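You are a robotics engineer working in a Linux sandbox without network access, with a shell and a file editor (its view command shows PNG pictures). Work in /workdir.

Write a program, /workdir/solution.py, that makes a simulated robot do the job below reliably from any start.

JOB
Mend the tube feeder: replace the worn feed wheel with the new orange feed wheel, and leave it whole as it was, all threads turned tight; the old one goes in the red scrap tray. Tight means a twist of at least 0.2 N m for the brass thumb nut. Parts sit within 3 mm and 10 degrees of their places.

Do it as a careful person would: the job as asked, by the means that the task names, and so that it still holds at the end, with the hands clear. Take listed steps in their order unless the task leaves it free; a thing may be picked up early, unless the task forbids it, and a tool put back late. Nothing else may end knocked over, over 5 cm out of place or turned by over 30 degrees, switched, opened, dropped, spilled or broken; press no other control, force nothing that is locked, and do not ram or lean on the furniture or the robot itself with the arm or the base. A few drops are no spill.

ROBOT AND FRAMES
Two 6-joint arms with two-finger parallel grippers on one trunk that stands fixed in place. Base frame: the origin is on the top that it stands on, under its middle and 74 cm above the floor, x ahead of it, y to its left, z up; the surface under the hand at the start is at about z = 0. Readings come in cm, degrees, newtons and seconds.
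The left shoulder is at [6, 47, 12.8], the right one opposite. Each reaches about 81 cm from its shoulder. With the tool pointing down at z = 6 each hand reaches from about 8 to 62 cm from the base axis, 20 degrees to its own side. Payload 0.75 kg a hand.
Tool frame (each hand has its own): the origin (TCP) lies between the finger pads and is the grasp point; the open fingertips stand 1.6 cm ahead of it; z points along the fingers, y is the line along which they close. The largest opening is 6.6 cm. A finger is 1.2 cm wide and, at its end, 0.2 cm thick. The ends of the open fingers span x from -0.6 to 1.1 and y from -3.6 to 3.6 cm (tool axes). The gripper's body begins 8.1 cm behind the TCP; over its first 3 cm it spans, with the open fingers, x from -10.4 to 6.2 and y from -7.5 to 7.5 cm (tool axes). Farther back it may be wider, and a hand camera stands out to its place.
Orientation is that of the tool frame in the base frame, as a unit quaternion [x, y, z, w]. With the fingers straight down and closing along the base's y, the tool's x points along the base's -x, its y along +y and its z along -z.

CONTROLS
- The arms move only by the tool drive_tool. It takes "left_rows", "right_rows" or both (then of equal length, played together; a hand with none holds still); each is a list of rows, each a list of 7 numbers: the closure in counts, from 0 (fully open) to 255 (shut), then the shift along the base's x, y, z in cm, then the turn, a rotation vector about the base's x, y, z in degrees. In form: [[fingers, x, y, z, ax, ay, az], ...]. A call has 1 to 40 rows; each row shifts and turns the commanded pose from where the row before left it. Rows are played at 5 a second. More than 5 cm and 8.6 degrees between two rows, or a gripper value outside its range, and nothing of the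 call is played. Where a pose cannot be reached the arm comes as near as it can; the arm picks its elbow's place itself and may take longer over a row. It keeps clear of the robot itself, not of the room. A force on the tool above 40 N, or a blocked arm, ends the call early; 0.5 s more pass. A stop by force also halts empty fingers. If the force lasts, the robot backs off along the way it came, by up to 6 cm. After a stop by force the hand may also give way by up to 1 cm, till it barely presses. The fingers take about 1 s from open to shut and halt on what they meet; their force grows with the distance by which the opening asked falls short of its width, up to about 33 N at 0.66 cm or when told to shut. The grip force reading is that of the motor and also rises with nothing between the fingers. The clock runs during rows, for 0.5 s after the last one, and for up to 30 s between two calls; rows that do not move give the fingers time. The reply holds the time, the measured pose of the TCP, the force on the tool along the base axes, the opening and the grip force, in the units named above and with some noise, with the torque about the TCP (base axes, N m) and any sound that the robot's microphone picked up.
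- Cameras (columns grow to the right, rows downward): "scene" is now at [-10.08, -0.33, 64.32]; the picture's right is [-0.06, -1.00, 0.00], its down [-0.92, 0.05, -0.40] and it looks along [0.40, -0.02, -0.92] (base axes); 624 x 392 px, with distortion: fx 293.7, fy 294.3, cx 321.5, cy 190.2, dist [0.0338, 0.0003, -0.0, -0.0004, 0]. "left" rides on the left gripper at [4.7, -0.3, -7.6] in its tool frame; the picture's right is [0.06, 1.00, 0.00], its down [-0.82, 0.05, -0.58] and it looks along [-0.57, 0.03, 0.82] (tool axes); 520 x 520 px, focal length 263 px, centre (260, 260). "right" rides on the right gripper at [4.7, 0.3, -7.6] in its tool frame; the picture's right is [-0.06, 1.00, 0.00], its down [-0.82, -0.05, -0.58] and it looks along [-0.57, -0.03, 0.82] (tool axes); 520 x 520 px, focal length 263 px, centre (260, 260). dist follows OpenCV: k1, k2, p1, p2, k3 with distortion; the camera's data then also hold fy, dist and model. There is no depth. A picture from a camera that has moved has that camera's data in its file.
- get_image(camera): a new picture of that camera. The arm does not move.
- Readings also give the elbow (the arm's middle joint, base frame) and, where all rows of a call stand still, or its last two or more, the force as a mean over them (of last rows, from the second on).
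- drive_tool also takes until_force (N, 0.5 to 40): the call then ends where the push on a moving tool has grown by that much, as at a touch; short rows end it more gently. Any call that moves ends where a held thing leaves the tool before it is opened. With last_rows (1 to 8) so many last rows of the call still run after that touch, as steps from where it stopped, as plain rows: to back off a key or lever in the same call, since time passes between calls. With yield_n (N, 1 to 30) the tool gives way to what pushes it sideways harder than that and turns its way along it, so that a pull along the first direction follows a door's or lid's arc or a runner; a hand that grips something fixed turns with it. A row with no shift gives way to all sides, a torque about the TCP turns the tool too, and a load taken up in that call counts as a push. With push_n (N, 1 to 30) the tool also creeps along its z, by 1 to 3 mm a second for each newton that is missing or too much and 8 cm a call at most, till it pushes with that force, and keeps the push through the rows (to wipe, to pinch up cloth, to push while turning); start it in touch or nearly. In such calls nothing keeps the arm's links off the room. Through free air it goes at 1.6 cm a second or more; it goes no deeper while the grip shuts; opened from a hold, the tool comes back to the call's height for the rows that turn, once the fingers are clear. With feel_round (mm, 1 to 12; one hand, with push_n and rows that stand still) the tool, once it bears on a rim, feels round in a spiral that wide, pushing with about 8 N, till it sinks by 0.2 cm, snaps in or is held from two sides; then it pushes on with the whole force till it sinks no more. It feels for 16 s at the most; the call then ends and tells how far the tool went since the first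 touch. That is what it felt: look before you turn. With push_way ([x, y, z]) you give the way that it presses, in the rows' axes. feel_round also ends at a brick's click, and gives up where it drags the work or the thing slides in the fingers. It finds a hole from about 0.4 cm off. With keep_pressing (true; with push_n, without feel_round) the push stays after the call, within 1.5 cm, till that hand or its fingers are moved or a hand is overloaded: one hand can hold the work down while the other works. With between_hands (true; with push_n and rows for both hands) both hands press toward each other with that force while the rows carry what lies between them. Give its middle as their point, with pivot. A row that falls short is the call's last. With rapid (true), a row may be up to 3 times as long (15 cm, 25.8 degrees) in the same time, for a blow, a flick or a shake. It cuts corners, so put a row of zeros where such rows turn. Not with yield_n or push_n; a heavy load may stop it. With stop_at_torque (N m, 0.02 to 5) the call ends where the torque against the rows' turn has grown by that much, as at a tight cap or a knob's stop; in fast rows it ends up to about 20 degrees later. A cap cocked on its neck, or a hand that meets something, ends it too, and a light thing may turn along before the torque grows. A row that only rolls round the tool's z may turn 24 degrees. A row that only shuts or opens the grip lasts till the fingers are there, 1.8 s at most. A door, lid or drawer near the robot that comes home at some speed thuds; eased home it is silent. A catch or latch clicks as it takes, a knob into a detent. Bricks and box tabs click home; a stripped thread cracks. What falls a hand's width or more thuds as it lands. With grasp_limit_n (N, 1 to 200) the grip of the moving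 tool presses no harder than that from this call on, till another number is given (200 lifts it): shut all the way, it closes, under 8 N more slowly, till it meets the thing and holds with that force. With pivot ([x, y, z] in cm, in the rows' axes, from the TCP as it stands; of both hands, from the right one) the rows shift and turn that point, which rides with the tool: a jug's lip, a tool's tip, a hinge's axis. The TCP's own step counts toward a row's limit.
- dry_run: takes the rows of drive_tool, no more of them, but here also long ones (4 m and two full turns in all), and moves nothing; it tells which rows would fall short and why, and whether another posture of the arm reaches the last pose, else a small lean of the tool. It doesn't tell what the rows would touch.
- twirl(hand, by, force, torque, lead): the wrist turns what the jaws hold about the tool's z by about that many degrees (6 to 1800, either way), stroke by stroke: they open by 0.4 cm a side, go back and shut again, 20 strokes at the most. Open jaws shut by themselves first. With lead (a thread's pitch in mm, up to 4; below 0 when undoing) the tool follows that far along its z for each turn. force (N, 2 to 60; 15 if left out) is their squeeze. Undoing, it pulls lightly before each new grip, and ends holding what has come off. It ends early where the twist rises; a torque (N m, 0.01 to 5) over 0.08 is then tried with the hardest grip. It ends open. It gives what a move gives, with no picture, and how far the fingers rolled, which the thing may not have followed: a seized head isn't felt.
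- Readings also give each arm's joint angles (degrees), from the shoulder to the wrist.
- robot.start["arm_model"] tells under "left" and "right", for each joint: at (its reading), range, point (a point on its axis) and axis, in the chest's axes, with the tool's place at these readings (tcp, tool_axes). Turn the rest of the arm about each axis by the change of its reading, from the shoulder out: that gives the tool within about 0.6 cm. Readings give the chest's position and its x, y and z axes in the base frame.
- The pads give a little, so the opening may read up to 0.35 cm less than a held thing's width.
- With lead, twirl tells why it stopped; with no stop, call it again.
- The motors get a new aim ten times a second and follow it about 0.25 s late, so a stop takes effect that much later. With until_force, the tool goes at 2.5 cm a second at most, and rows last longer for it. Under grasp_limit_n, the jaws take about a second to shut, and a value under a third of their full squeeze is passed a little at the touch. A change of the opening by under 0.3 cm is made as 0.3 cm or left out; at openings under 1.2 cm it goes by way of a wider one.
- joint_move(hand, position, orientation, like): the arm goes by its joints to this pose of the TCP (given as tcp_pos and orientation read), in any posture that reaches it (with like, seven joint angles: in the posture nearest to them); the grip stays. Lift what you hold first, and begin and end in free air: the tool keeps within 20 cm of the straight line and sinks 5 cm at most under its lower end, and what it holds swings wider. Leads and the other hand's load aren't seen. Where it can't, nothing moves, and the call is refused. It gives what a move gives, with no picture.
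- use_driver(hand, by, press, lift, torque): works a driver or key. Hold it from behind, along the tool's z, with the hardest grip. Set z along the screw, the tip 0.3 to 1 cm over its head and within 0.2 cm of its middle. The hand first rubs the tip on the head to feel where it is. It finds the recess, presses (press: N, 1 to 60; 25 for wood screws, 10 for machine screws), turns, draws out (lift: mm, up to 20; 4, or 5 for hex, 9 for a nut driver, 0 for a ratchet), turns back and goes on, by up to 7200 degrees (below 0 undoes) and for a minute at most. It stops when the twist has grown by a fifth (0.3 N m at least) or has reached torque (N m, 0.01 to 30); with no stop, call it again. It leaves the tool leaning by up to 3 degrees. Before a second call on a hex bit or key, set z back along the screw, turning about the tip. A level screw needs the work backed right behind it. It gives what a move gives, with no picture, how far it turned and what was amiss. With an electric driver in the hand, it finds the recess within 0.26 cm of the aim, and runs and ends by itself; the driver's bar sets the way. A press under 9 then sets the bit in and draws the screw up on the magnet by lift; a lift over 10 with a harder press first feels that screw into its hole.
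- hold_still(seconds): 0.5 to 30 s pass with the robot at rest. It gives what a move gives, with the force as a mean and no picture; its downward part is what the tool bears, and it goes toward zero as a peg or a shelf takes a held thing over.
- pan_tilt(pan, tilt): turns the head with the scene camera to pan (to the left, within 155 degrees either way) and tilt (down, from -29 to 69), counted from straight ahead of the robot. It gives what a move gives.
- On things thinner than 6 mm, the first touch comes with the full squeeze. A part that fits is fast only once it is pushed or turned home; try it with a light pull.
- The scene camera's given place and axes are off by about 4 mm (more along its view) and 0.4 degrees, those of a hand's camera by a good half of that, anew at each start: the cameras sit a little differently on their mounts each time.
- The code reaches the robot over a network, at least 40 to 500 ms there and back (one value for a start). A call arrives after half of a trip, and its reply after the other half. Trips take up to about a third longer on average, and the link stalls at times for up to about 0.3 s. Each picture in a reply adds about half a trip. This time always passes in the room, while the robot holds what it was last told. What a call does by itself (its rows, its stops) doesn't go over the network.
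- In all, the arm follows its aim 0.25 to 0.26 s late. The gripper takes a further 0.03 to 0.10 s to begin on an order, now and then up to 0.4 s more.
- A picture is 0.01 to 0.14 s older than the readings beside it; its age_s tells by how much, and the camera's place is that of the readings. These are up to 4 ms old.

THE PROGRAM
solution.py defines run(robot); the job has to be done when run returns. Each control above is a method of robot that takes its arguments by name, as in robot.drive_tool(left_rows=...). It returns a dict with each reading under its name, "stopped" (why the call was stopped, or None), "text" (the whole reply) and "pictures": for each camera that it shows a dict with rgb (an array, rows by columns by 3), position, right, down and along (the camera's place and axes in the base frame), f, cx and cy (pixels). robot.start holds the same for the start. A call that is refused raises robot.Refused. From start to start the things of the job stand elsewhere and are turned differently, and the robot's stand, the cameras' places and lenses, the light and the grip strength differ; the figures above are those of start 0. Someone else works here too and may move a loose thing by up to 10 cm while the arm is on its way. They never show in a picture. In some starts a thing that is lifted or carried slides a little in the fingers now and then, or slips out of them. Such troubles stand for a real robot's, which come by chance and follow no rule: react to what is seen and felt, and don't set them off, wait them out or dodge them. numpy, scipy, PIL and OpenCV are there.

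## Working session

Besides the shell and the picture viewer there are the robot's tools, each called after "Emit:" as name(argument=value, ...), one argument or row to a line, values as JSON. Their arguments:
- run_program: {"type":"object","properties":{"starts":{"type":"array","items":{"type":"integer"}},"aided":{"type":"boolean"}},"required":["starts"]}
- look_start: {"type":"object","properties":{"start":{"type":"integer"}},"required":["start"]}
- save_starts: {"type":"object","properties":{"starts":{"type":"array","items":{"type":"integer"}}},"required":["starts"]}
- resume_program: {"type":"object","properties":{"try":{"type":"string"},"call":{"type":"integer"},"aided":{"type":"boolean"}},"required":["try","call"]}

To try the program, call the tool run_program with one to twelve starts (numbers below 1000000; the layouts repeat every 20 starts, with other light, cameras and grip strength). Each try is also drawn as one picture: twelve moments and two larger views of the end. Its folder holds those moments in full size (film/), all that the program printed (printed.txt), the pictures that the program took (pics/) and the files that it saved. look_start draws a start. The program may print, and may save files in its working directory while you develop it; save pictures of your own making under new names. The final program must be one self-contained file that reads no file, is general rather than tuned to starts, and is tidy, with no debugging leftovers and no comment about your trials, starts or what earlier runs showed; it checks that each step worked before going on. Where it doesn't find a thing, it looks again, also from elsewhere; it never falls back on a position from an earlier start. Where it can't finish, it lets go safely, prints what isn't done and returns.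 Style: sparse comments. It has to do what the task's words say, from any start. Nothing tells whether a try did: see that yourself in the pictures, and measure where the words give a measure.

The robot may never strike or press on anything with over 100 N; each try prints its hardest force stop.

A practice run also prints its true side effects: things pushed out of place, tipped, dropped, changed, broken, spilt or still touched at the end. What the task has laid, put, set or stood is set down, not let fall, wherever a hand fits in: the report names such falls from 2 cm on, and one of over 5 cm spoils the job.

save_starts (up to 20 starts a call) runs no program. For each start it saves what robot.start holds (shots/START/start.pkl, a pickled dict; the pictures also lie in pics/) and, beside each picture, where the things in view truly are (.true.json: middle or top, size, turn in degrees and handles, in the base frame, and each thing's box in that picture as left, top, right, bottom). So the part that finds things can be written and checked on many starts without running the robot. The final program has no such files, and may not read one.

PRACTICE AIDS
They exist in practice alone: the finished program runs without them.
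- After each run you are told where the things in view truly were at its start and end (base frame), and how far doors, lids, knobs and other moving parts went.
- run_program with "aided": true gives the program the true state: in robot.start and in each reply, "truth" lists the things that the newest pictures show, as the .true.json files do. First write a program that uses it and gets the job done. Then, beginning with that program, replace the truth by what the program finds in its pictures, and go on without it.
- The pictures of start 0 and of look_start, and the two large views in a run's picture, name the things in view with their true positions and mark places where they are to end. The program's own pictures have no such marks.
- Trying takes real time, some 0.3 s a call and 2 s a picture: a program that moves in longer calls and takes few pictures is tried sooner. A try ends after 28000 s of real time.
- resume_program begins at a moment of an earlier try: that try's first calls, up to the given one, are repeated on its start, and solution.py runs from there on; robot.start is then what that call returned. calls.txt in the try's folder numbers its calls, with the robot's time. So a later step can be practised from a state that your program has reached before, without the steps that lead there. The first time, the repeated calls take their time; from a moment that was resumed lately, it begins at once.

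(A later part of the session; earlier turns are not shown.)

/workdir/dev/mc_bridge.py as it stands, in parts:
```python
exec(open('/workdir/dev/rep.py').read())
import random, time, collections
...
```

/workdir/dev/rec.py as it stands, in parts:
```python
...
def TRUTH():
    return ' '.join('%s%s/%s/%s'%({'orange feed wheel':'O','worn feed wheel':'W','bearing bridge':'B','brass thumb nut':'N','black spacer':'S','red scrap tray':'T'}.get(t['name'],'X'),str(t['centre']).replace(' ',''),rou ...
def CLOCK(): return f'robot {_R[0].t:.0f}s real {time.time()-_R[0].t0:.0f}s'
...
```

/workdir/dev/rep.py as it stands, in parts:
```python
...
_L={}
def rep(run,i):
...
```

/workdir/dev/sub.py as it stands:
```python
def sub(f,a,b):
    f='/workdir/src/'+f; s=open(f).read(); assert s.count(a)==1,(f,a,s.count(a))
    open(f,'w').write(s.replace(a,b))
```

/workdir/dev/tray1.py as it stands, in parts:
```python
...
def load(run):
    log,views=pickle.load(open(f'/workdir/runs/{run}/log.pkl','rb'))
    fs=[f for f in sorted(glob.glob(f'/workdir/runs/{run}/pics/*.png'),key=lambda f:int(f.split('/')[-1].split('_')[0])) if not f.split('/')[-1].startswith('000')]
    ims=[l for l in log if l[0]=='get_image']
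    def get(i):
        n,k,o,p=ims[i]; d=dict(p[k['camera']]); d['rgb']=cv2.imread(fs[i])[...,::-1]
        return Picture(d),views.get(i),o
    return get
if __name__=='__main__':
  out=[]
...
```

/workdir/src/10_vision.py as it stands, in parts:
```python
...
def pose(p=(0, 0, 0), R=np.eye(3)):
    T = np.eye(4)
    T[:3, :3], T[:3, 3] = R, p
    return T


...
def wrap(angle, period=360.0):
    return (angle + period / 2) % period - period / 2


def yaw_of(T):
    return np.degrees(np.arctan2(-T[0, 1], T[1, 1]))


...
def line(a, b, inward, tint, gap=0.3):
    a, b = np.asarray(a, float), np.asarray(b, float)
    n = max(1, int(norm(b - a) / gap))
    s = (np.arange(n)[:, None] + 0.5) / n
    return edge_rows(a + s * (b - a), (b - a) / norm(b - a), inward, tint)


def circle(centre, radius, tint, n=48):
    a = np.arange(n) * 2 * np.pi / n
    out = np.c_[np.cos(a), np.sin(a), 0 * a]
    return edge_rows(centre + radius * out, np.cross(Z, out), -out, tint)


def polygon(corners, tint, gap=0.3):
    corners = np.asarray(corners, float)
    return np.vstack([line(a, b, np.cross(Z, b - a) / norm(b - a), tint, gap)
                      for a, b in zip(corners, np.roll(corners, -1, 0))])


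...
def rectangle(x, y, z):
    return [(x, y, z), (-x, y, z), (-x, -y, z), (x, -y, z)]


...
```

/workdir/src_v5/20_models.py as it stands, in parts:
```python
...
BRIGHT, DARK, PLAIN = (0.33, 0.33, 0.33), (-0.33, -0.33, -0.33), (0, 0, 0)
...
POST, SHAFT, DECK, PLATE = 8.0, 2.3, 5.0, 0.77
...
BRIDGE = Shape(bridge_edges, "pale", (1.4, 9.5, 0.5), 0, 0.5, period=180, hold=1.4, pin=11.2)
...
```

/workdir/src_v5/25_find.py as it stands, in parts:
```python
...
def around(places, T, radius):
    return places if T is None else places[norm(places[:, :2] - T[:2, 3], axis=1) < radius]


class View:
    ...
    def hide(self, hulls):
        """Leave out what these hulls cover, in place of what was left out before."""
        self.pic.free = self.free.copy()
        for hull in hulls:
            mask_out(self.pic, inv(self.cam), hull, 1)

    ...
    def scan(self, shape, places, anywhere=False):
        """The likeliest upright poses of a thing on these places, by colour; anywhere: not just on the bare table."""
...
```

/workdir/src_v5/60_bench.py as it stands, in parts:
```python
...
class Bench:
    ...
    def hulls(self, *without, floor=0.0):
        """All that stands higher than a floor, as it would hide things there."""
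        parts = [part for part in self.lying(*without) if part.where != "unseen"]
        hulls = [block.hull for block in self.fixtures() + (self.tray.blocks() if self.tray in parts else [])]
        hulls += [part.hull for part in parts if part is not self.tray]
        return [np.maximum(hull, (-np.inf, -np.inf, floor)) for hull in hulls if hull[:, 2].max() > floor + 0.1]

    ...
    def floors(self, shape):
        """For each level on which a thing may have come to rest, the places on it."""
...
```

```bash
cd /workdir && for s in 5 10 11; do echo == $s; tac runs/031_start$s/log.txt | sed '/DROP/q' | tac | grep -v "on pin\|travel\|stock\|find \|====" | sed 's/ O\[[^B]*B/ B/; s/ N\[.*//' | cut -c1-190 | head -24; done
```

```text
== 5
[418 p79] DROP [-13.3 -11.    5.5]
[419 p79] TROUBLE test drop B[28.0,-5.1,12.1]/-90/0
[424 p81]   fallen pale 0.0 0.57/0.54/137/0 0.53/0.56/133/0 0.45/0.49/113/0 0.65/0.63/157/6 0.56/0.59/140/6 0.48/0.51/119/6 [ 17.77 -13.95   0.45]
[424 p81]   fallen pale 5.0 0.48/0.45/99/0 0.42/0.41/86/0 0.27/0.29/65/0 0.48/0.45/97/2 0.43/0.42/86/2 0.27/0.29/65/2 [24.47 -5.08  5.58]
[424 p81] sightings [(np.float64(0.57), 0.0), (np.float64(0.48), 5.0)]
[424 p81] search bridge [ 17.77 -13.95   0.45] B[18.3,-13.1,1.5]/-79/60
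[429 p82] look right True 0.88 265 [-0.02 -0.04  0.3  -0.52  0.8  -0.31] at [-11.94 -12.15   9.78] 59 B[18.3,-13.1,1.5]/-79/60
[429 p82]   fallen pale 0.0 0.12/0.18/45/0 0.09/0.17/43/0 0.07/0.15/27/0 0.19/0.32/80/21 0.11/0.21/52/13 0.16/0.29/55/18 [ 18.9  -18.73   0.39]
[429 p82]   fallen pale 5.0 0.47/0.44/94/0 0.34/0.36/61/0 0.31/0.36/52/0 0.48/0.45/94/1 0.38/0.40/64/6 0.34/0.38/53/5 [24.34 -5.87  5.51]
[429 p82] sightings []
[429 p82] search bridge [24.47 -5.08  5.58] B[18.3,-13.1,1.5]/-79/60
[434 p83] look right True 0.91 404 [ 0.1   0.02 -0.11  0.12  0.05  0.  ] at [-4.99 -3.42 13.86] 60 B[18.3,-13.1,1.5]/-79/60
[434 p83]   fallen pale 5.0 0.45/0.43/95/0 0.14/0.19/31/0 0.05/0.10/9/0 0.46/0.44/97/2 0.16/0.21/32/6 0.03/0.12/11/2 [24.95 -6.25  5.74]
[434 p83] sightings []
[434 p83] search bridge [ 14.6  -16.15   1.  ] B[18.3,-13.1,1.5]/-79/60
[439 p84] look right True 0.87 266 [-0.15 -0.01  0.4  -0.43  0.67 -0.37] at [-15.18 -14.06  10.66] 60 B[18.3,-13.1,1.5]/-79/60
[439 p84]   fallen pale 0.0 0.33/0.39/88/0 0.26/0.34/78/0 0.22/0.27/66/0 0.35/0.41/91/2 0.27/0.34/77/1 0.25/0.29/69/8 [ 17.32 -11.1    0.53]
[439 p84]   fallen pale 5.0 0.44/0.42/91/0 0.40/0.46/48/0 0.33/0.36/60/0 0.46/0.45/91/3 0.40/0.46/47/3 0.35/0.38/60/5 [24.2  -5.94  5.44]
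[439 p84] sightings []
[439 p84] search bridge [30.94  0.85  6.  ] B[18.3,-13.1,1.5]/-79/60
[446 p85] look left True 0.91 274 [ 0.05 -0.16 -0.02 -0.14  0.29  0.01] at [ 0.91  9.04 14.62] -59 B[18.3,-13.1,1.5]/-79/60
[446 p85]   fallen pale 0.0 0.18/0.25/36/0 0.17/0.26/39/0 0.05/0.11/13/0 0.18/0.27/37/7 0.24/0.34/53/5 0.06/0.12/16/3 [16.59 -4.62  0.55]
[446 p85]   fallen pale 5.0 0.37/0.40/62/0 0.37/0.39/65/0 0.13/0.18/24/0 0.39/0.42/62/3 0.37/0.40/62/4 0.16/0.21/27/11 [30.39 -5.96  5.52]
[446 p85] sightings []
== 10
[238 p35] DROP [ 7.  -9.7 13.5]
[239 p35] TROUBLE test drop B[28.0,0.0,12.7]/-90/0
[244 p37]   fallen pale 0.0 0.77/0.68/138/0 0.56/0.51/111/0 0.38/0.39/74/0 0.83/0.74/143/8 0.63/0.56/122/7 0.46/0.45/85/9 [38.65 -0.05  0.49]
[244 p37]   fallen pale 5.0 0.47/0.44/97/0 0.31/0.32/71/0 0.24/0.26/58/0 0.48/0.45/100/3 0.35/0.35/78/9 0.23/0.26/56/1 [24.88 -0.04  5.56]
[244 p37] sightings [(np.float64(0.77), 0.0)]
[244 p37] search bridge [38.65 -0.05  0.49] B[36.4,0.7,3.3]/-112/18
[249 p38] look right True 0.83 125 [-0.07  0.05  0.06  0.03 -1.    0.04] at [10.32 -3.88  9.4 ] 89 B[36.4,0.7,3.3]/-112/18
[249 p38]   fallen pale 0.0 0.26/0.29/57/0 0.24/0.26/61/0 0.22/0.26/45/0 0.38/0.39/75/10 0.34/0.33/88/10 0.40/0.41/74/6 [36.92  3.61  0.43]
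[249 p38]   fallen pale 5.0 0.26/0.32/41/0 0.26/0.34/31/0 0.08/0.12/17/0 0.27/0.33/42/2 0.27/0.36/30/4 0.08/0.12/17/1 [32.05 -9.27  5.41]
[249 p38] sightings []
[249 p38] search bridge [35.29 -9.87  1.  ] B[36.4,0.7,3.3]/-112/18
[254 p39] look right True 0.86 242 [ 0.02 -0.08  0.06 -0.23  0.05  0.05] at [  6.75 -14.01   9.61] 90 B[36.4,0.7,3.3]/-112/18
[254 p39]   fallen pale 0.0 0.35/0.39/54/0 0.23/0.27/50/0 0.22/0.26/46/0 0.39/0.42/58/6 0.25/0.29/47/4 0.40/0.40/76/9 [34.97  1.84  0.5 ]
[254 p39]   fallen pale 5.0 0.24/0.28/52/0 0.22/0.26/45/0 0.16/0.20/35/0 0.34/0.36/68/1 0.22/0.26/42/3 0.18/0.22/40/6 [31.3  -3.48  5.51]
[254 p39] sightings []
[254 p39] search bridge [31.32  5.96  6.  ] B[36.4,0.7,3.3]/-112/18
[261 p40] look left True 0.84 237 [ 0.15 -0.01 -0.33  0.12 -0.25 -0.19] at [ 1.15  9.06 14.53] -59 B[36.4,0.7,3.3]/-112/18
[261 p40]   fallen pale 0.0 0.31/0.37/41/0 0.20/0.24/41/0 0.16/0.21/36/0 0.73/0.71/85/29 0.49/0.49/79/23 0.43/0.44/73/21 [38.81  0.47  0.51]
[261 p40]   fallen pale 5.0 0.35/0.38/61/0 0.33/0.37/53/0 0.15/0.20/27/0 0.36/0.39/62/3 0.33/0.37/54/2 0.15/0.21/27/8 [30.78  2.61  5.49]
[261 p40] sightings [(np.float64(0.53), 0.0)]
[261 p40]   fallen pale 0.0 0.33/0.32/82/0 0.11/0.15/32/0 0.10/0.14/34/0 0.55/0.49/125/23 0.38/0.38/82/9 0.32/0.33/78/25 [38.44 -1.64  0.54]
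[261 p40] note bridge astray 0.0 [38.36 -1.74  0.55] -13 23
[267 p41] look left True 0.74 85 [-0.13  0.27  0.14 -0.26 -1.04 -0.01] at [ 9.68  2.31 10.09] -89 B[36.4,0.7,3.3]/-112/18
[267 p41]   fallen pale 0.0 0.36/0.39/57/0 0.31/0.34/58/0 0.26/0.30/50/0 0.16/0.21/30/12 0.32/0.35/60/2 0.23/0.27/45/11 [38.22  4.58  0.6 ]
== 11
[312 p54] DROP [-0.1  0.  12.7]
[313 p54] TROUBLE test drop B[21.7,13.2,5.1]/-89/0
[318 p56]   fallen pale 0.0 0.67/0.60/114/0 0.40/0.42/74/0 0.36/0.39/63/0 0.71/0.63/118/11 0.43/0.44/78/4 0.37/0.39/64/5 [7.57 5.24 0.48]
[318 p56]   fallen pale 5.0 0.44/0.42/93/0 0.43/0.44/76/0 0.33/0.38/50/0 0.45/0.43/94/3 0.47/0.48/77/6 0.35/0.40/54/6 [10.39  5.6   5.5 ]
[318 p56] sightings [(np.float64(0.67), 0.0), (np.float64(0.66), None), (np.float64(0.73), None), (np.float64(0.73), None), (np.float64(0.73), None), (np.float64(0.54), None)]
[318 p56] search bridge [13.52  4.63 10.69] B[5.7,5.8,1.4]/-82/90
[323 p57] look left True 0.91 340 [-0.03  0.06 -0.11 -0.06  0.49  0.01] at [-0.21  3.71 19.1 ] -90 B[5.7,5.8,1.4]/-82/90
[323 p57]   fallen pale 0.0 0.38/0.38/87/0 0.37/0.39/90/0 0.34/0.36/83/0 0.38/0.38/87/6 0.39/0.41/95/4 0.34/0.37/83/5 [4.81 4.89 0.47]
[323 p57]   fallen pale 5.0 0.38/0.38/78/0 0.36/0.37/77/0 0.24/0.29/41/0 0.39/0.39/80/1 0.37/0.37/77/0 0.26/0.31/43/5 [10.92  5.13  5.39]
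[323 p57] sightings []
[323 p57] search bridge [7.57 5.24 0.48] B[5.7,5.8,1.4]/-82/90
[328 p58] look left True 0.88 356 [0.26 0.04 0.02 0.17 0.76 0.12] at [-8.45  5.09 13.35] -60 B[5.7,5.8,1.4]/-82/90
[328 p58]   fallen pale 0.0 0.42/0.41/84/0 0.36/0.36/86/0 0.30/0.35/67/0 0.40/0.40/82/1 0.38/0.37/88/8 0.44/0.44/78/8 [7.4  4.29 0.46]
[328 p58]   fallen pale 5.0 0.37/0.38/73/0 0.12/0.17/24/0 0.10/0.15/21/0 0.38/0.38/77/1 0.24/0.29/41/2 0.21/0.28/31/6 [10.3   1.72  5.55]
[328 p58] sightings []
[328 p58] search bridge [13.39  4.71  5.  ] B[5.7,5.8,1.4]/-82/90
[333 p59] look left True 0.9 321 [-0.09 -0.02 -0.01 -0.14 -0.    0.12] at [-0.07  3.9  13.75] -90 B[5.7,5.8,1.4]/-82/90
[333 p59]   fallen pale 0.0 0.32/0.34/67/0 0.24/0.31/54/0 0.22/0.32/42/0 0.34/0.37/72/6 0.26/0.32/56/8 0.23/0.33/44/6 [4.53 5.18 0.44]
[333 p59]   fallen pale 5.0 0.38/0.39/77/0 0.36/0.37/76/0 0.24/0.30/41/0 0.38/0.39/77/1 0.37/0.37/76/0 0.25/0.30/43/0 [16.1   5.12  5.21]
[333 p59] sightings []
[333 p59] search bridge [16.5  10.65  6.  ] B[5.7,5.8,1.4]/-82/90
[338 p60] look left True 0.9 273 [-0.03 -0.02 -0.02  0.09 -0.04 -0.15] at [ 0.97  9.31 14.95] -60 B[5.7,5.8,1.4]/-82/90
[338 p60]   fallen pale 0.0 0.29/0.37/51/0 0.23/0.30/48/0 0.07/0.16/27/0 0.31/0.39/54/5 0.25/0.33/50/6 0.07/0.17/28/0 [6.42 4.68 0.51]
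[338 p60]   fallen pale 5.0 0.38/0.41/61/0 0.35/0.37/64/0 0.12/0.18/22/0 0.39/0.42/61/2 0.36/0.39/61/6 0.12/0.18/23/5 [15.97  3.22  5.56]
```

```bash
cd /workdir && python3 dev/show.py 031_start5 "[81,82,84]" 3 && cp view/a.png /tmp/a1.png && python3 dev/show.py 031_start10 "[37,38,40]" 3 && cp view/a.png /tmp/a2.png && python3 dev/show.py 031_start11 "[56,57,58]" 3 && python3 -c "
import cv2,numpy as np
cv2.imwrite('/workdir/view/a.png',cv2.resize(np.vstack([cv2.imread(f) for f in ('/tmp/a1.png','/tmp/a2.png','/workdir/view/a.png')]),None,fx=.85,fy=.85,interpolation=cv2.INTER_AREA))"; sed -n '/^def bridge_edges/,/^def /p' src/20_models.py; sed -n '/^COLOURS/,/^}/p' src/20_models.py; grep -n "^def outline" -A14 src/20_models.py; grep -n "^def clears" -A8 src/50_room.py
```

```text
156
76
106
def bridge_edges(eye):
    holes = [circle((0, y, 0.5), 0.55, PLAIN, 24) for y in (-POST, -SHAFT, SHAFT, POST)]
    return np.vstack([polygon(rectangle(1.38, 9.48, 0.5), PLAIN, 0.25)] + holes)


TRAY_FLOOR = 0.4


def tray_edges(eye):
COLOURS = {
    "table": lambda r, y, l: ramp(abs(r), 0.2, 0.12) * ramp(abs(y), 0.14, 0.07),
    "other": lambda r, y, l: np.maximum(ramp(abs(r), 0.1, 0.18), ramp(abs(y), 0.07, 0.14)),
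    "orange": lambda r, y, l: ramp(r, 0.3, 0.5) * ramp(y, 0.14, 0.28) * ramp(y - r, 0.3, 0.1) * ramp(r + l, -0.1, 0.1),
    "brown": lambda r, y, l: (ramp(r, 0.2, 0.35) * ramp(y, 0.03, 0.12)
                              * ramp(y - r, 0.1, -0.05) * ramp(r + l, 0.35, 0.1)),
    "brass": lambda r, y, l: ramp(r, 0.1, 0.2) * ramp(y - 0.6 * r + 0.5 * np.maximum(l - 0.2, 0), 0.05, 0.25),
    "red": lambda r, y, l: ramp(r, 0.4, 0.65) * ramp(y - 0.2 * r, 0.1, 0),
    "black": lambda r, y, l: (ramp(l, -0.25, -0.55) * ramp(r, 0.05, 0.13)
                              * ramp(r, 0.55, 0.4) * ramp(abs(y), 0.25, 0.15)),
    "pale": lambda r, y, l: ramp(r, 0.08, 0.17) * ramp(r, 0.55, 0.4) * ramp(abs(y), 0.25, 0.15) * ramp(l, -0.5, -0.2),
}
177:def outline(half, radius, z, gap):
178-    """Points round a rectangle with rounded corners, about gap apart."""
179-    points = []
180-    for k, corner in enumerate(rectangle(*half[:2], z)):
181-        a = np.radians(90 * k + np.linspace(0, 90, int(radius / gap * 1.6) + 2))
182-        points.append(corner + radius * np.c_[np.cos(a), np.sin(a), 0 * a])
183-    points = np.vstack(points)
184-    return np.vstack([np.linspace(a, b, int(np.ceil(norm(b - a) / gap - 1e-6)), endpoint=False)
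185-                      for a, b in zip(points, np.roll(points, -1, 0))])
186-
187-
188-class Shape:
189-    """A prism with rounded corners.
190-
191-    hold: how far over its middle the TCP takes it; pin: the top of its pin;
39:def clears(tool, width, floor, tips):
40-    """Whether the hand is over a floor, with its fingertips at least that high."""
41-    points = hand_points(width)
42-    return (apply(tool, points)[:, 2] - floor > np.interp(-points[:, 2], (-1.6, 6), (tips, 0.7))).all()
43-
44-
45-def robot_blocks(arms):
46-    blocks = [Block(pose(), (0, 0), radius, top) for radius, top in ((5.1, 4), (4.7, 6.5), (3.2, 10.3))]
47-    blocks.append(Block(pose(2.5 * X), (0, 0), 1.7, 55, -0.24))
```

View /workdir/view/a.png

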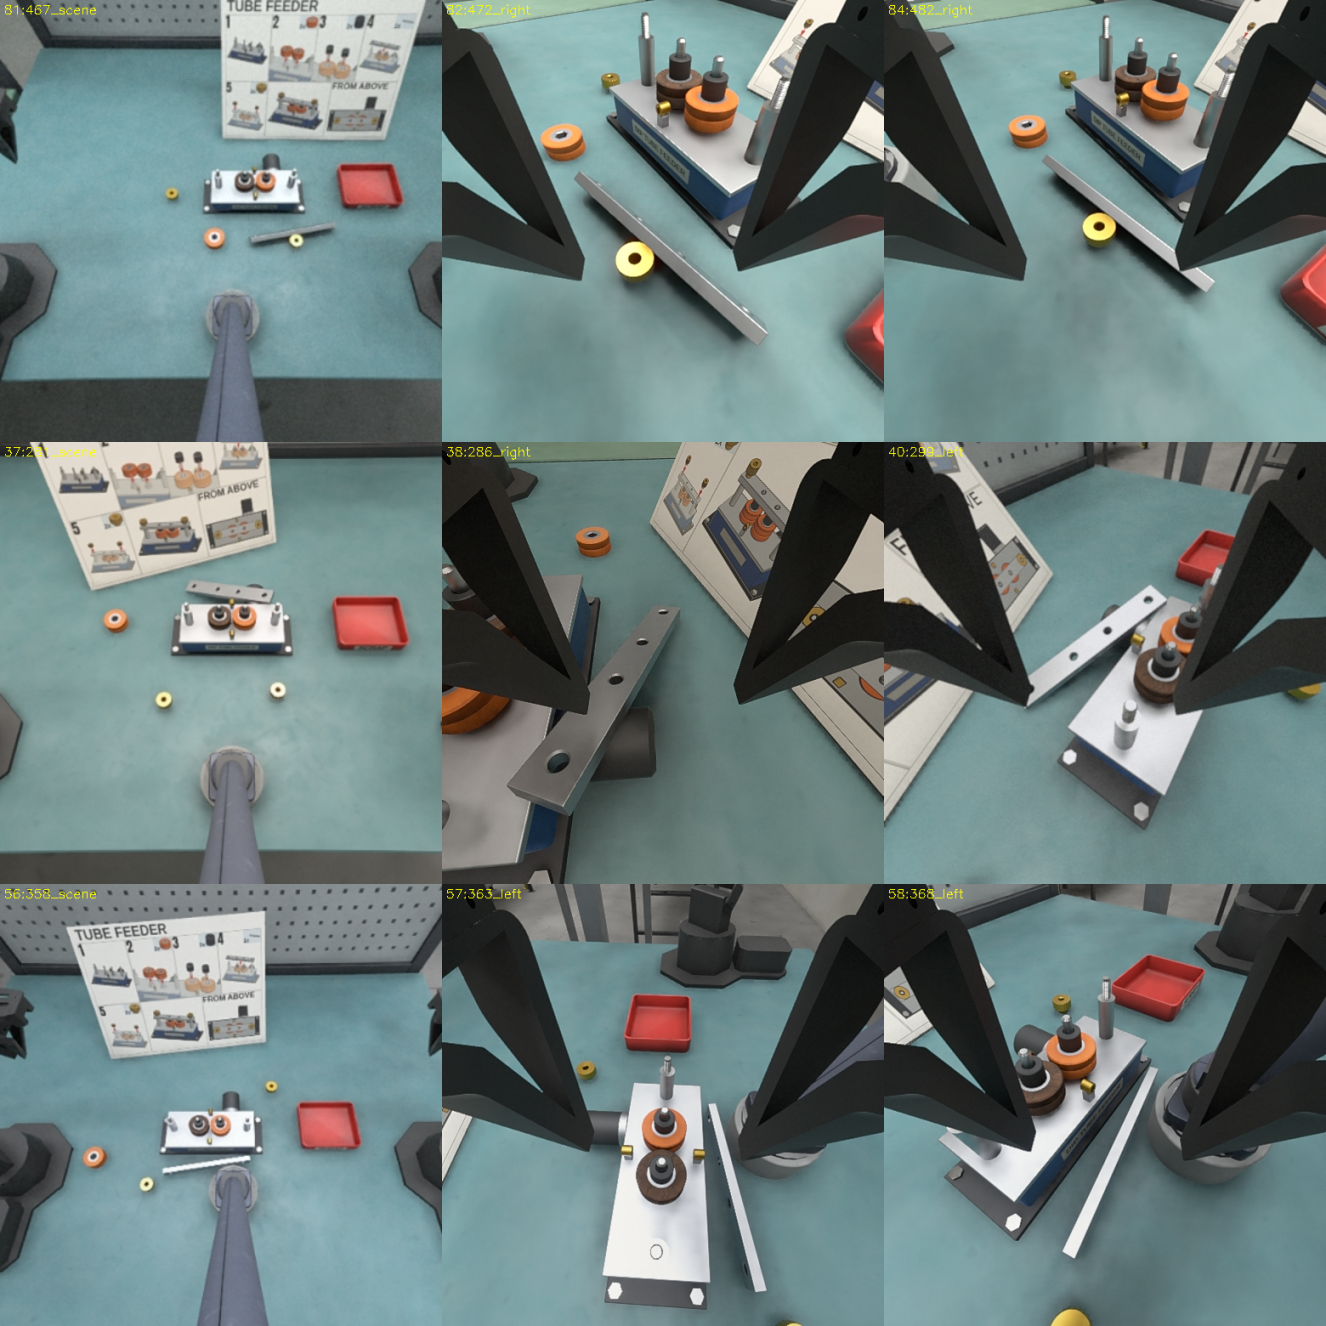

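```bash
cd /workdir && cat dev/dv.py | head; cat > /tmp/e.py <<'EOF'
exec(open('/workdir/dev/sub.py').read())
sub('20_models.py', '''    holes = [circle((0, y, 0.5), 0.55, PLAIN, 24) for y in (-POST, -SHAFT, SHAFT, POST)]
    return np.vstack([polygon(rectangle(1.38, 9.48, 0.5), PLAIN, 0.25)] + holes)
''', '''    x, z, rows = np.copysign(1.38, eye[0]), np.copysign(0.5, eye[2]), []
    if abs(eye[2]) - 0.5 > 0.15 * abs(eye[0]):
        rows += [circle((0, y, z), 0.55, PLAIN, 24) for y in (-POST, -SHAFT, SHAFT, POST)]
        rows.append(polygon(rectangle(1.38, 9.48, z), PLAIN, 0.25))
    if abs(eye[0]) > abs(eye[2]) or not rows:
        rows += [line((x, -9.48, h), (x, 9.48, h), -h * Z, PLAIN, 0.25) for h in (-z, z)[:2 - bool(rows)]]
        rows += [line((x, y, -0.5), (x, y, 0.5), -y * Y, PLAIN, 0.1) for y in (-9.48, 9.48)]
    return np.vstack(rows)
''')
EOF
python3 /tmp/e.py; cat > dev/b1.py <<'EOF'
exec(open('/workdir/dev/rep.py').read())
import time
globals()['say']=lambda *a: None
def cases():
    for run,a,b in (('031_start5',81,156),('031_start10',37,76),('031_start11',56,106)):
        get=_L.setdefault(run,load(run))
        for i in range(a,b):
            if get(i)[1] is not None: yield run,i
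if __name__=='__main__':
  n=0
  for run,i in cases():
    j,arm,view=rep(run,i); b=j.parts[2]
    t=[t for t in j.truth if t['name']=='bearing bridge']
    if not t: continue
    t=t[0]
    if n==0: print(t)
    n+=1
    view.hide(j.hulls(b))
    c=np.array(t['centre']); c=c+j.feeder[:3,3]*(1,1,0)-[*[x for x in j.truth if 'worn' in x['name']][0]['centre'][:2],0]+np.array([0,2.3,0]) if any('worn' in x['name'] for x in j.truth) else c
    sc=view.scan(BRIDGE,around(j.floors(BRIDGE)[0.0],pose(c),16),True)
    print(run,i,c.round(1),round(t['yaw']+90),t['tilt'],'|',*['%s/%d'%(T[:2,3].round(1),wrap(yaw_of(T),180)) for T in sc])
EOF
python3 dev/b1.py | awk 'NR==1 || NR%3==0' | cut -c1-220
```

```text
import glob, pickle, sys, json
VERB=[True]
def say(*a):
    if VERB[0]: print(*a)
def TRUTH(): return ''
def CLOCK(): return ''
for f in sorted(glob.glob('/workdir/src/[0-7]*.py')): exec(compile(open(f).read(), f, 'exec'))
np.set_printoptions(precision=2, suppress=True, linewidth=170)
def draw(pic, T, E, scale=2, im=None, col=(0,255,0), gamma=.8):
    if im is None:
{'name': 'bearing bridge', 'centre': [18.3, -13.1, 1.5], 'size': [19.0, 2.8, 1.0], 'yaw': -79.0, 'tilt': 60, 'foot_top_z': [0.0, 2.9]}
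031_start5 83 [ 18.3 -13.3   1.5] 11 60 |
031_start5 86 [ 18.3 -13.3   1.5] 11 60 | [16.4 -5. ]/10 [16.4 -8. ]/-15
031_start5 89 [ 18.3 -13.3   1.5] 11 60 |
031_start5 92 [ 18.3 -13.3   1.5] 11 60 |
031_start5 98 [ 18.3 -13.3   1.5] 11 60 |
031_start5 102 [ 18.3 -13.3   1.5] 11 60 | [ 23.6 -16.4]/85
031_start5 107 [ 18.3 -13.3   1.5] 11 60 | [ 18.8 -18.8]/10 [ 19.4 -22.4]/10 [ 18.2 -12.8]/15 [ 20.6 -20. ]/-45
031_start5 112 [ 18.3 -13.3   1.5] 11 60 | [ 20.  -17.6]/15 [ 18.2 -15.2]/75
031_start5 119 [ 18.3 -13.3   1.5] 11 60 | [ 18.8 -18.8]/10 [ 19.4 -22.1]/10 [ 18.2 -12.8]/15 [ 20.6 -20.3]/5
031_start5 124 [ 18.3 -13.3   1.5] 11 60 | [ 18.2 -15.2]/75 [ 24.3 -16.6]/85 [ 20.3 -16.7]/30
031_start5 131 [ 18.3 -13.3   1.5] 11 60 | [ 18.8 -18.8]/10 [ 19.4 -22.1]/10 [ 18.2 -14. ]/10 [ 20.6 -20.6]/-25
031_start5 136 [ 18.3 -13.3   1.5] 11 60 | [ 18.8 -15.2]/10 [ 21.2 -16.7]/75
031_start5 143 [ 18.3 -13.3   1.5] 11 60 | [ 18.8 -19.1]/10 [ 19.4 -22.1]/10 [ 18.2 -13.1]/15 [ 20.6 -20. ]/15
031_start5 148 [ 18.3 -13.3   1.5] 11 60 |
031_start5 151 [ 18.3 -13.3   1.5] 11 60 | [16.4 -4.7]/10
031_start5 154 [ 18.3 -13.3   1.5] 11 60 |
031_start10 39 [36.7  0.7  3.3] -22 18 | [34.7  1.9]/-35 [36.2  4. ]/-35 [38.3  6.7]/-40 [40.4  9.4]/-40
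031_start10 44 [36.7  0.7  3.3] -22 18 | [35.6  1.6]/-30 [34.4 -1.4]/-25 [36.8  4. ]/-35 [39.2  7.6]/-30
031_start10 47 [36.8  0.7  3.4] -23 18 | [38.6  0.4]/-10 [40.1  7.9]/-15 [39.2  4. ]/-10 [39.8  9.4]/-10
031_start10 53 [36.7  0.7  3.3] -22 18 | [36.2 -2. ]/-20 [40.4  6.4]/-35 [37.4  1. ]/5 [39.2  4.6]/-35
031_start10 59 [37.   1.2  3.2] -22 17 | [36.2  1.9]/-30 [37.6  4. ]/-25 [40.4  9.7]/-25 [39.2  7.3]/-30
031_start10 65 [36.8  1.   3.3] -22 17 | [38.   3.4]/-30 [39.8  7. ]/-30 [37.4 -1.4]/0 [37.4  1. ]/0
031_start10 71 [37.1  0.6  3.4] -23 18 | [35.6 -1.4]/-30 [40.4  7. ]/-30 [37.1  1.9]/-35 [38.   3.4]/-35
031_start11 57 [6.2 5.4 1.4] 8 90 | [5.  4.9]/10 [4.4 9. ]/10 [5.  2.2]/5 [6.8 4. ]/10
031_start11 60 [6.2 5.4 1.4] 8 90 | [6.2 4.9]/10 [ 3.8 11. ]/5 [5.  8.2]/10 [ 4.4 12.1]/10
031_start11 63 [6.2 5.4 1.4] 8 90 | [6.8 6.1]/10 [4.6 9. ]/10 [ 8. -2.]/40 [5.  4.9]/5
031_start11 66 [6.2 5.4 1.4] 8 90 |
031_start11 72 [6.2 5.4 1.4] 8 90 | [8.  2.2]/10 [7.4 4.6]/10 [ 8.2 -1. ]/10 [6.2 1. ]/5
031_start11 76 [6.2 5.4 1.4] 8 90 | [7.4 2.8]/10 [7.4 5.5]/5 [8.  0.4]/10 [ 8.6 -3.2]/10
031_start11 79 [6.2 5.4 1.4] 8 90 | [7.4 2.2]/10 [ 8.  -0.8]/10 [6.8 4.9]/10 [ 8.6 -4.1]/10
031_start11 83 [6.2 5.4 1.4] 8 90 | [7.4 4.3]/10 [5.6 4.9]/5 [6.2 0.1]/5 [6.8 7.9]/10
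031_start11 87 [5.4 5.4 1.4] 18 90 | [6.6 3. ]/20 [7.6 0.2]/20 [3.8 5.8]/15 [5.  2.2]/15
031_start11 93 [5.4 5.4 1.4] 18 90 | [6.8 2.5]/20 [4.4 4. ]/15 [4.7 6.1]/20 [2.9 9.1]/15
031_start11 99 [5.4 5.4 1.4] 18 90 | [6.8 2.4]/20 [4.4 4. ]/15 [4.7 6.1]/20 [ 2.6 10. ]/15
031_start11 105 [5.4 5.4 1.4] 18 90 | [6.8 2.4]/20 [4.4 4. ]/15 [4.7 6.1]/20 [2.9 9.1]/15
```

```bash
cd /workdir && cp final_v5.py solution.py && wc -l solution.py src/*.py && diff -r src src_v5 | head -400
```

```text
  1983 solution.py
   295 src/10_vision.py
   254 src/20_models.py
   150 src/25_find.py
    37 src/30_kin.py
   250 src/40_arm.py
   101 src/50_room.py
   222 src/60_bench.py
   279 src/65_plan.py
   440 src/70_job.py
    13 src/90_run.py
  4024 total
diff -r src/10_vision.py src_v5/10_vision.py
3d2
< from contextlib import suppress
diff -r src/20_models.py src_v5/20_models.py
136,143c136,137
<     x, z, rows = np.copysign(1.38, eye[0]), np.copysign(0.5, eye[2]), []
<     if abs(eye[2]) - 0.5 > 0.15 * abs(eye[0]):
<         rows += [circle((0, y, z), 0.55, PLAIN, 24) for y in (-POST, -SHAFT, SHAFT, POST)]
<         rows.append(polygon(rectangle(1.38, 9.48, z), PLAIN, 0.25))
<     if abs(eye[0]) > abs(eye[2]) or not rows:
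<         rows += [line((x, -9.48, h), (x, 9.48, h), -h * Z, PLAIN, 0.25) for h in (-z, z)[:2 - bool(rows)]]
<         rows += [line((x, y, -0.5), (x, y, 0.5), -y * Y, PLAIN, 0.1) for y in (-9.48, 9.48)]
<     return np.vstack(rows)
---
>     holes = [circle((0, y, 0.5), 0.55, PLAIN, 24) for y in (-POST, -SHAFT, SHAFT, POST)]
>     return np.vstack([polygon(rectangle(1.38, 9.48, 0.5), PLAIN, 0.25)] + holes)
diff -r src/65_plan.py src_v5/65_plan.py
40c40,42
<     top, side = part.hull[:, 2].max() - 0.6, np.cross(Z, way)
---
>     hull = part.hull
>     middle = level(part.place, hull[:, 2].max() - 0.6)[:3, 3]
>     behind = ((middle - hull[hull[:, 2] > middle[2]]) @ way).max() + 0.45
42,51c44,46
<     lengthwise, alongs = part.place[:3, 1] @ way, [0]
<     if part.shape is BRIDGE:
<         alongs = [0, -6.5, 6.5] if abs(lengthwise) < 0.35 else [-8.5 * lengthwise] if abs(lengthwise) > 0.95 else []
<     for along in alongs:
<         middle = level(part.place @ pose(along * Y), top)[:3, 3]
<         rim = part.hull[part.hull[:, 2] > top] - middle
<         behind = (-rim[abs(rim @ side) < 1.5] @ way).max(initial=0) + 0.45
<         for (effort, back), yaw, lean in product(((0, behind), (20, 0)), yaws, (0, 15, 30, 45)):
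<             tips = pose(middle - back * way, turn(lean * side) @ turn(yaw * Z) @ DOWN)
<             yield effort + lean / 10 + abs(along) / 2, tips @ pose((-0.4, 0, -1.6))
---
>     for (effort, back), yaw, lean in product(((0, behind), (20, 0)), yaws, (0, 15, 30, 45)):
>         R = turn(lean * np.cross(Z, way)) @ turn(yaw * Z) @ DOWN
>         yield effort + lean / 10, pose(middle - back * way, R) @ pose((-0.4, 0, -1.6))
158,167c153,161
<     def ways_out(self, part, blocks):
<         """Shifts along its floor that get a part more room, the best of each direction, as (room gained, shift)."""
<         floor, ways = self.floors(part.shape)[part.floor], {}
<         for yaw, length in product(range(0, 360, 15), (2, 4.5, part.shape.half[1])):
<             shift = pose(spun(self.feeder, yaw)[:3, 0] * length)
<             rooms = clearance((part.hull + np.linspace(0, shift[:3, 3], 9)[:, None])[:, :, None], blocks)
<             gain = (np.minimum(rooms[-1], 4) - np.minimum(rooms[0], 4)).mean() - length / 20
<             if rooms.min() > rooms[0].min() - 0.1 and len(around(floor, shift @ part.place, 0.5)):
<                 ways[yaw] = max(ways.get(yaw, (0, None)), (gain, shift), key=lambda way: way[0])
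<         return [way for way in ways.values() if way[0] > 0.2]
---
>     def way_out(self, part, blocks):
>         """The shift along its floor that gets a part the most room, or None."""
>         floor, ways = self.floors(part.shape)[part.floor], [(0.5, None)]
>         for yaw, length in product(range(0, 360, 15), (2, 4.5)):
>             shift = pose(turn(yaw * Z) @ X * length)
>             rooms = [clearance(part.hull + s * shift[:3, 3], blocks) for s in np.linspace(0, 1, 7)]
>             if min(rooms) > rooms[0] - 0.1 and len(around(floor, shift @ part.place, 0.5)):
>                 ways.append((rooms[-1] - rooms[0], shift))
>         return max(ways, key=lambda way: way[0])[1]
171,181c165,175
<         blocks, options = [block for block in self.blocks(part) if block.top > part.floor + 0.1], []
<         for gain, shift in self.ways_out(part, blocks):
<             for effort, tool in hooks(part, shift[:3, 3] / norm(shift[:3, 3])):
<                 points = apply(tool, hand_points(0))
<                 room = clearance(np.vstack([points + p for p in (0, 1.5 * Z, 4.5 * Z, shift[:3, 3])]), blocks)
<                 effort += 10 * max(0.8 - room, 0) - 4 * gain + 4 * sum(alike(tool, T, 35) for T in part.missed)
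<                 for arm in self.arms if room > 0.1 and clears(tool, 0, part.floor, 0) else ():
<                     twist = abs(arm.heading(tool) - arm.bearing(tool[:3, 3]))
<                     if twist < 150 and arm.stretch(raised(tool, 4.5)) < arm.REACH:
<                         options.append((effort + (twist / 100) ** 2, arm, tool, shift))
<         for _, arm, tool, shift in sorted(options, key=lambda option: option[0])[:60]:
---
>         blocks = [block for block in self.blocks(part) if block.top > part.floor + 0.1]
>         shift, options = self.way_out(part, blocks), []
>         for effort, tool in hooks(part, shift[:3, 3] / norm(shift[:3, 3])) if shift is not None else ():
>             points = apply(tool, hand_points(0))
>             room = clearance(np.vstack([points, points + 1.5 * Z, points + 4.5 * Z, apply(shift, points)]), blocks)
>             effort += 10 * max(0.8 - room, 0) + 4 * sum(alike(tool, T, 35) for T in part.missed)
>             for arm in self.arms if room > 0.1 and clears(tool, 0, part.floor, 0) else ():
>                 twist = abs(arm.heading(tool) - arm.bearing(tool[:3, 3]))
>                 if twist < 150 and arm.stretch(raised(tool, 4.5)) < arm.REACH:
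>                     options.append((effort + (twist / 100) ** 2, arm, tool))
>         for _, arm, tool in sorted(options, key=lambda option: option[0])[:40]:
diff -r src/70_job.py src_v5/70_job.py
90c90
<                 return self.lay(arm, arm.part, where if arm.part is part else "table")
---
>                 return self.lay(arm, part, where)
100c100
<             self.make_room(part)
---
>             self.rake(part)
212,219d211
<     def make_room(self, part):
<         """Lay aside what lies close by a cornered part, or else draw the part out."""
<         for other in self.lying(part, self.tray):
<             if other.where in ("table", "astray") and clearance(other.hull, part.blocks()) < 3.5:
<                 with suppress(Cornered):
<                     return self.lay(self.fetch(other, "table"), other, "table")
<         self.rake(part)
< 
220a213
>         """Draw a part out of a corner with the shut fingertips."""
```

```bash
cd /workdir && ls runs | tail -40 && cat build.sh && cat dev/final.py
```

```text
026_start13
026_start15
026_start18
026_start2
026_start7
026_start8
027_start76
027_start77
027_start78
027_start79
027_start80
027_start81
027_start82
027_start83
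027_start84
027_start85
027_start86
027_start87
028_start78
029_start80
030_start88
030_start89
030_start90
030_start91
030_start92
030_start93
030_start94
030_start95
030_start96
030_start97
030_start98
030_start99
031_start10
031_start11
031_start13
031_start16
031_start17
031_start2
031_start4
031_start5
#!/bin/bash
cd /workdir; cat src/[0-9]*.py "$@" > solution.py; python3 -m py_compile solution.py
import ast, glob, re, sys
text = ''.join(open(f).read() for f in sorted(glob.glob('/workdir/src/[0-9]*.py')))
tree = ast.parse(text)
drop = set()
for node in ast.walk(tree):
    if isinstance(node, ast.Expr) and isinstance(node.value, ast.Call) and getattr(node.value.func, 'id', '') == 'say':
        drop |= set(range(node.lineno, node.end_lineno + 1))
lines = [l for i, l in enumerate(text.split('\n'), 1) if i not in drop and 'REC(robot)' not in l]
out = '\n'.join(lines)
tree = ast.parse(out)
assert not re.search(r'say\(|TRUTH|CLOCK|REC\(|truth', out)
names = [n for n in ast.walk(tree) if isinstance(n, ast.Name)]
loaded = {n.id for n in names if isinstance(n.ctx, ast.Load)}
attrs = {n.attr for n in ast.walk(tree) if isinstance(n, ast.Attribute) and isinstance(n.ctx, ast.Load)}
for node in ast.walk(tree):
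    if isinstance(node, (ast.FunctionDef, ast.ClassDef)) and node.name not in loaded | attrs | {'run', '__init__'}:
        print('unused def', node.name)
    if isinstance(node, ast.FunctionDef):
        inner = [n for n in ast.walk(node) if isinstance(n, ast.Name)]
        used = {n.id for n in inner if isinstance(n.ctx, ast.Load)}
        for name in {n.id for n in inner if isinstance(n.ctx, ast.Store)} | {a.arg for a in node.args.args}:
            if name not in used and name not in ('_', 'self'):
                print('unused local', node.name, name)
    if isinstance(node, ast.ExceptHandler) and node.name and not any(isinstance(n, ast.Name) and n.id == node.name for n in ast.walk(node)):
        print('unused exc', node.lineno)
    if isinstance(node, (ast.Import, ast.ImportFrom)):
        for a in node.names:
            if (a.asname or a.name) not in loaded:
                print('unused import', a.name)
    if isinstance(node, ast.Attribute) and isinstance(node.ctx, ast.Store) and node.attr not in attrs:
        print('unused attr', node.attr)
for node in tree.body:
    if isinstance(node, ast.Assign):
        for n in ast.walk(node):
            if isinstance(n, ast.Name) and isinstance(n.ctx, ast.Store) and n.id not in loaded:
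                print('unused global', n.id)
print(len(lines), 'lines; over 120:', sum(len(l) > 120 for l in lines), 'over 130:', sum(len(l) > 130 for l in lines), 'longest', max(map(len, lines)))
open(sys.argv[1], 'w').write(out)
```

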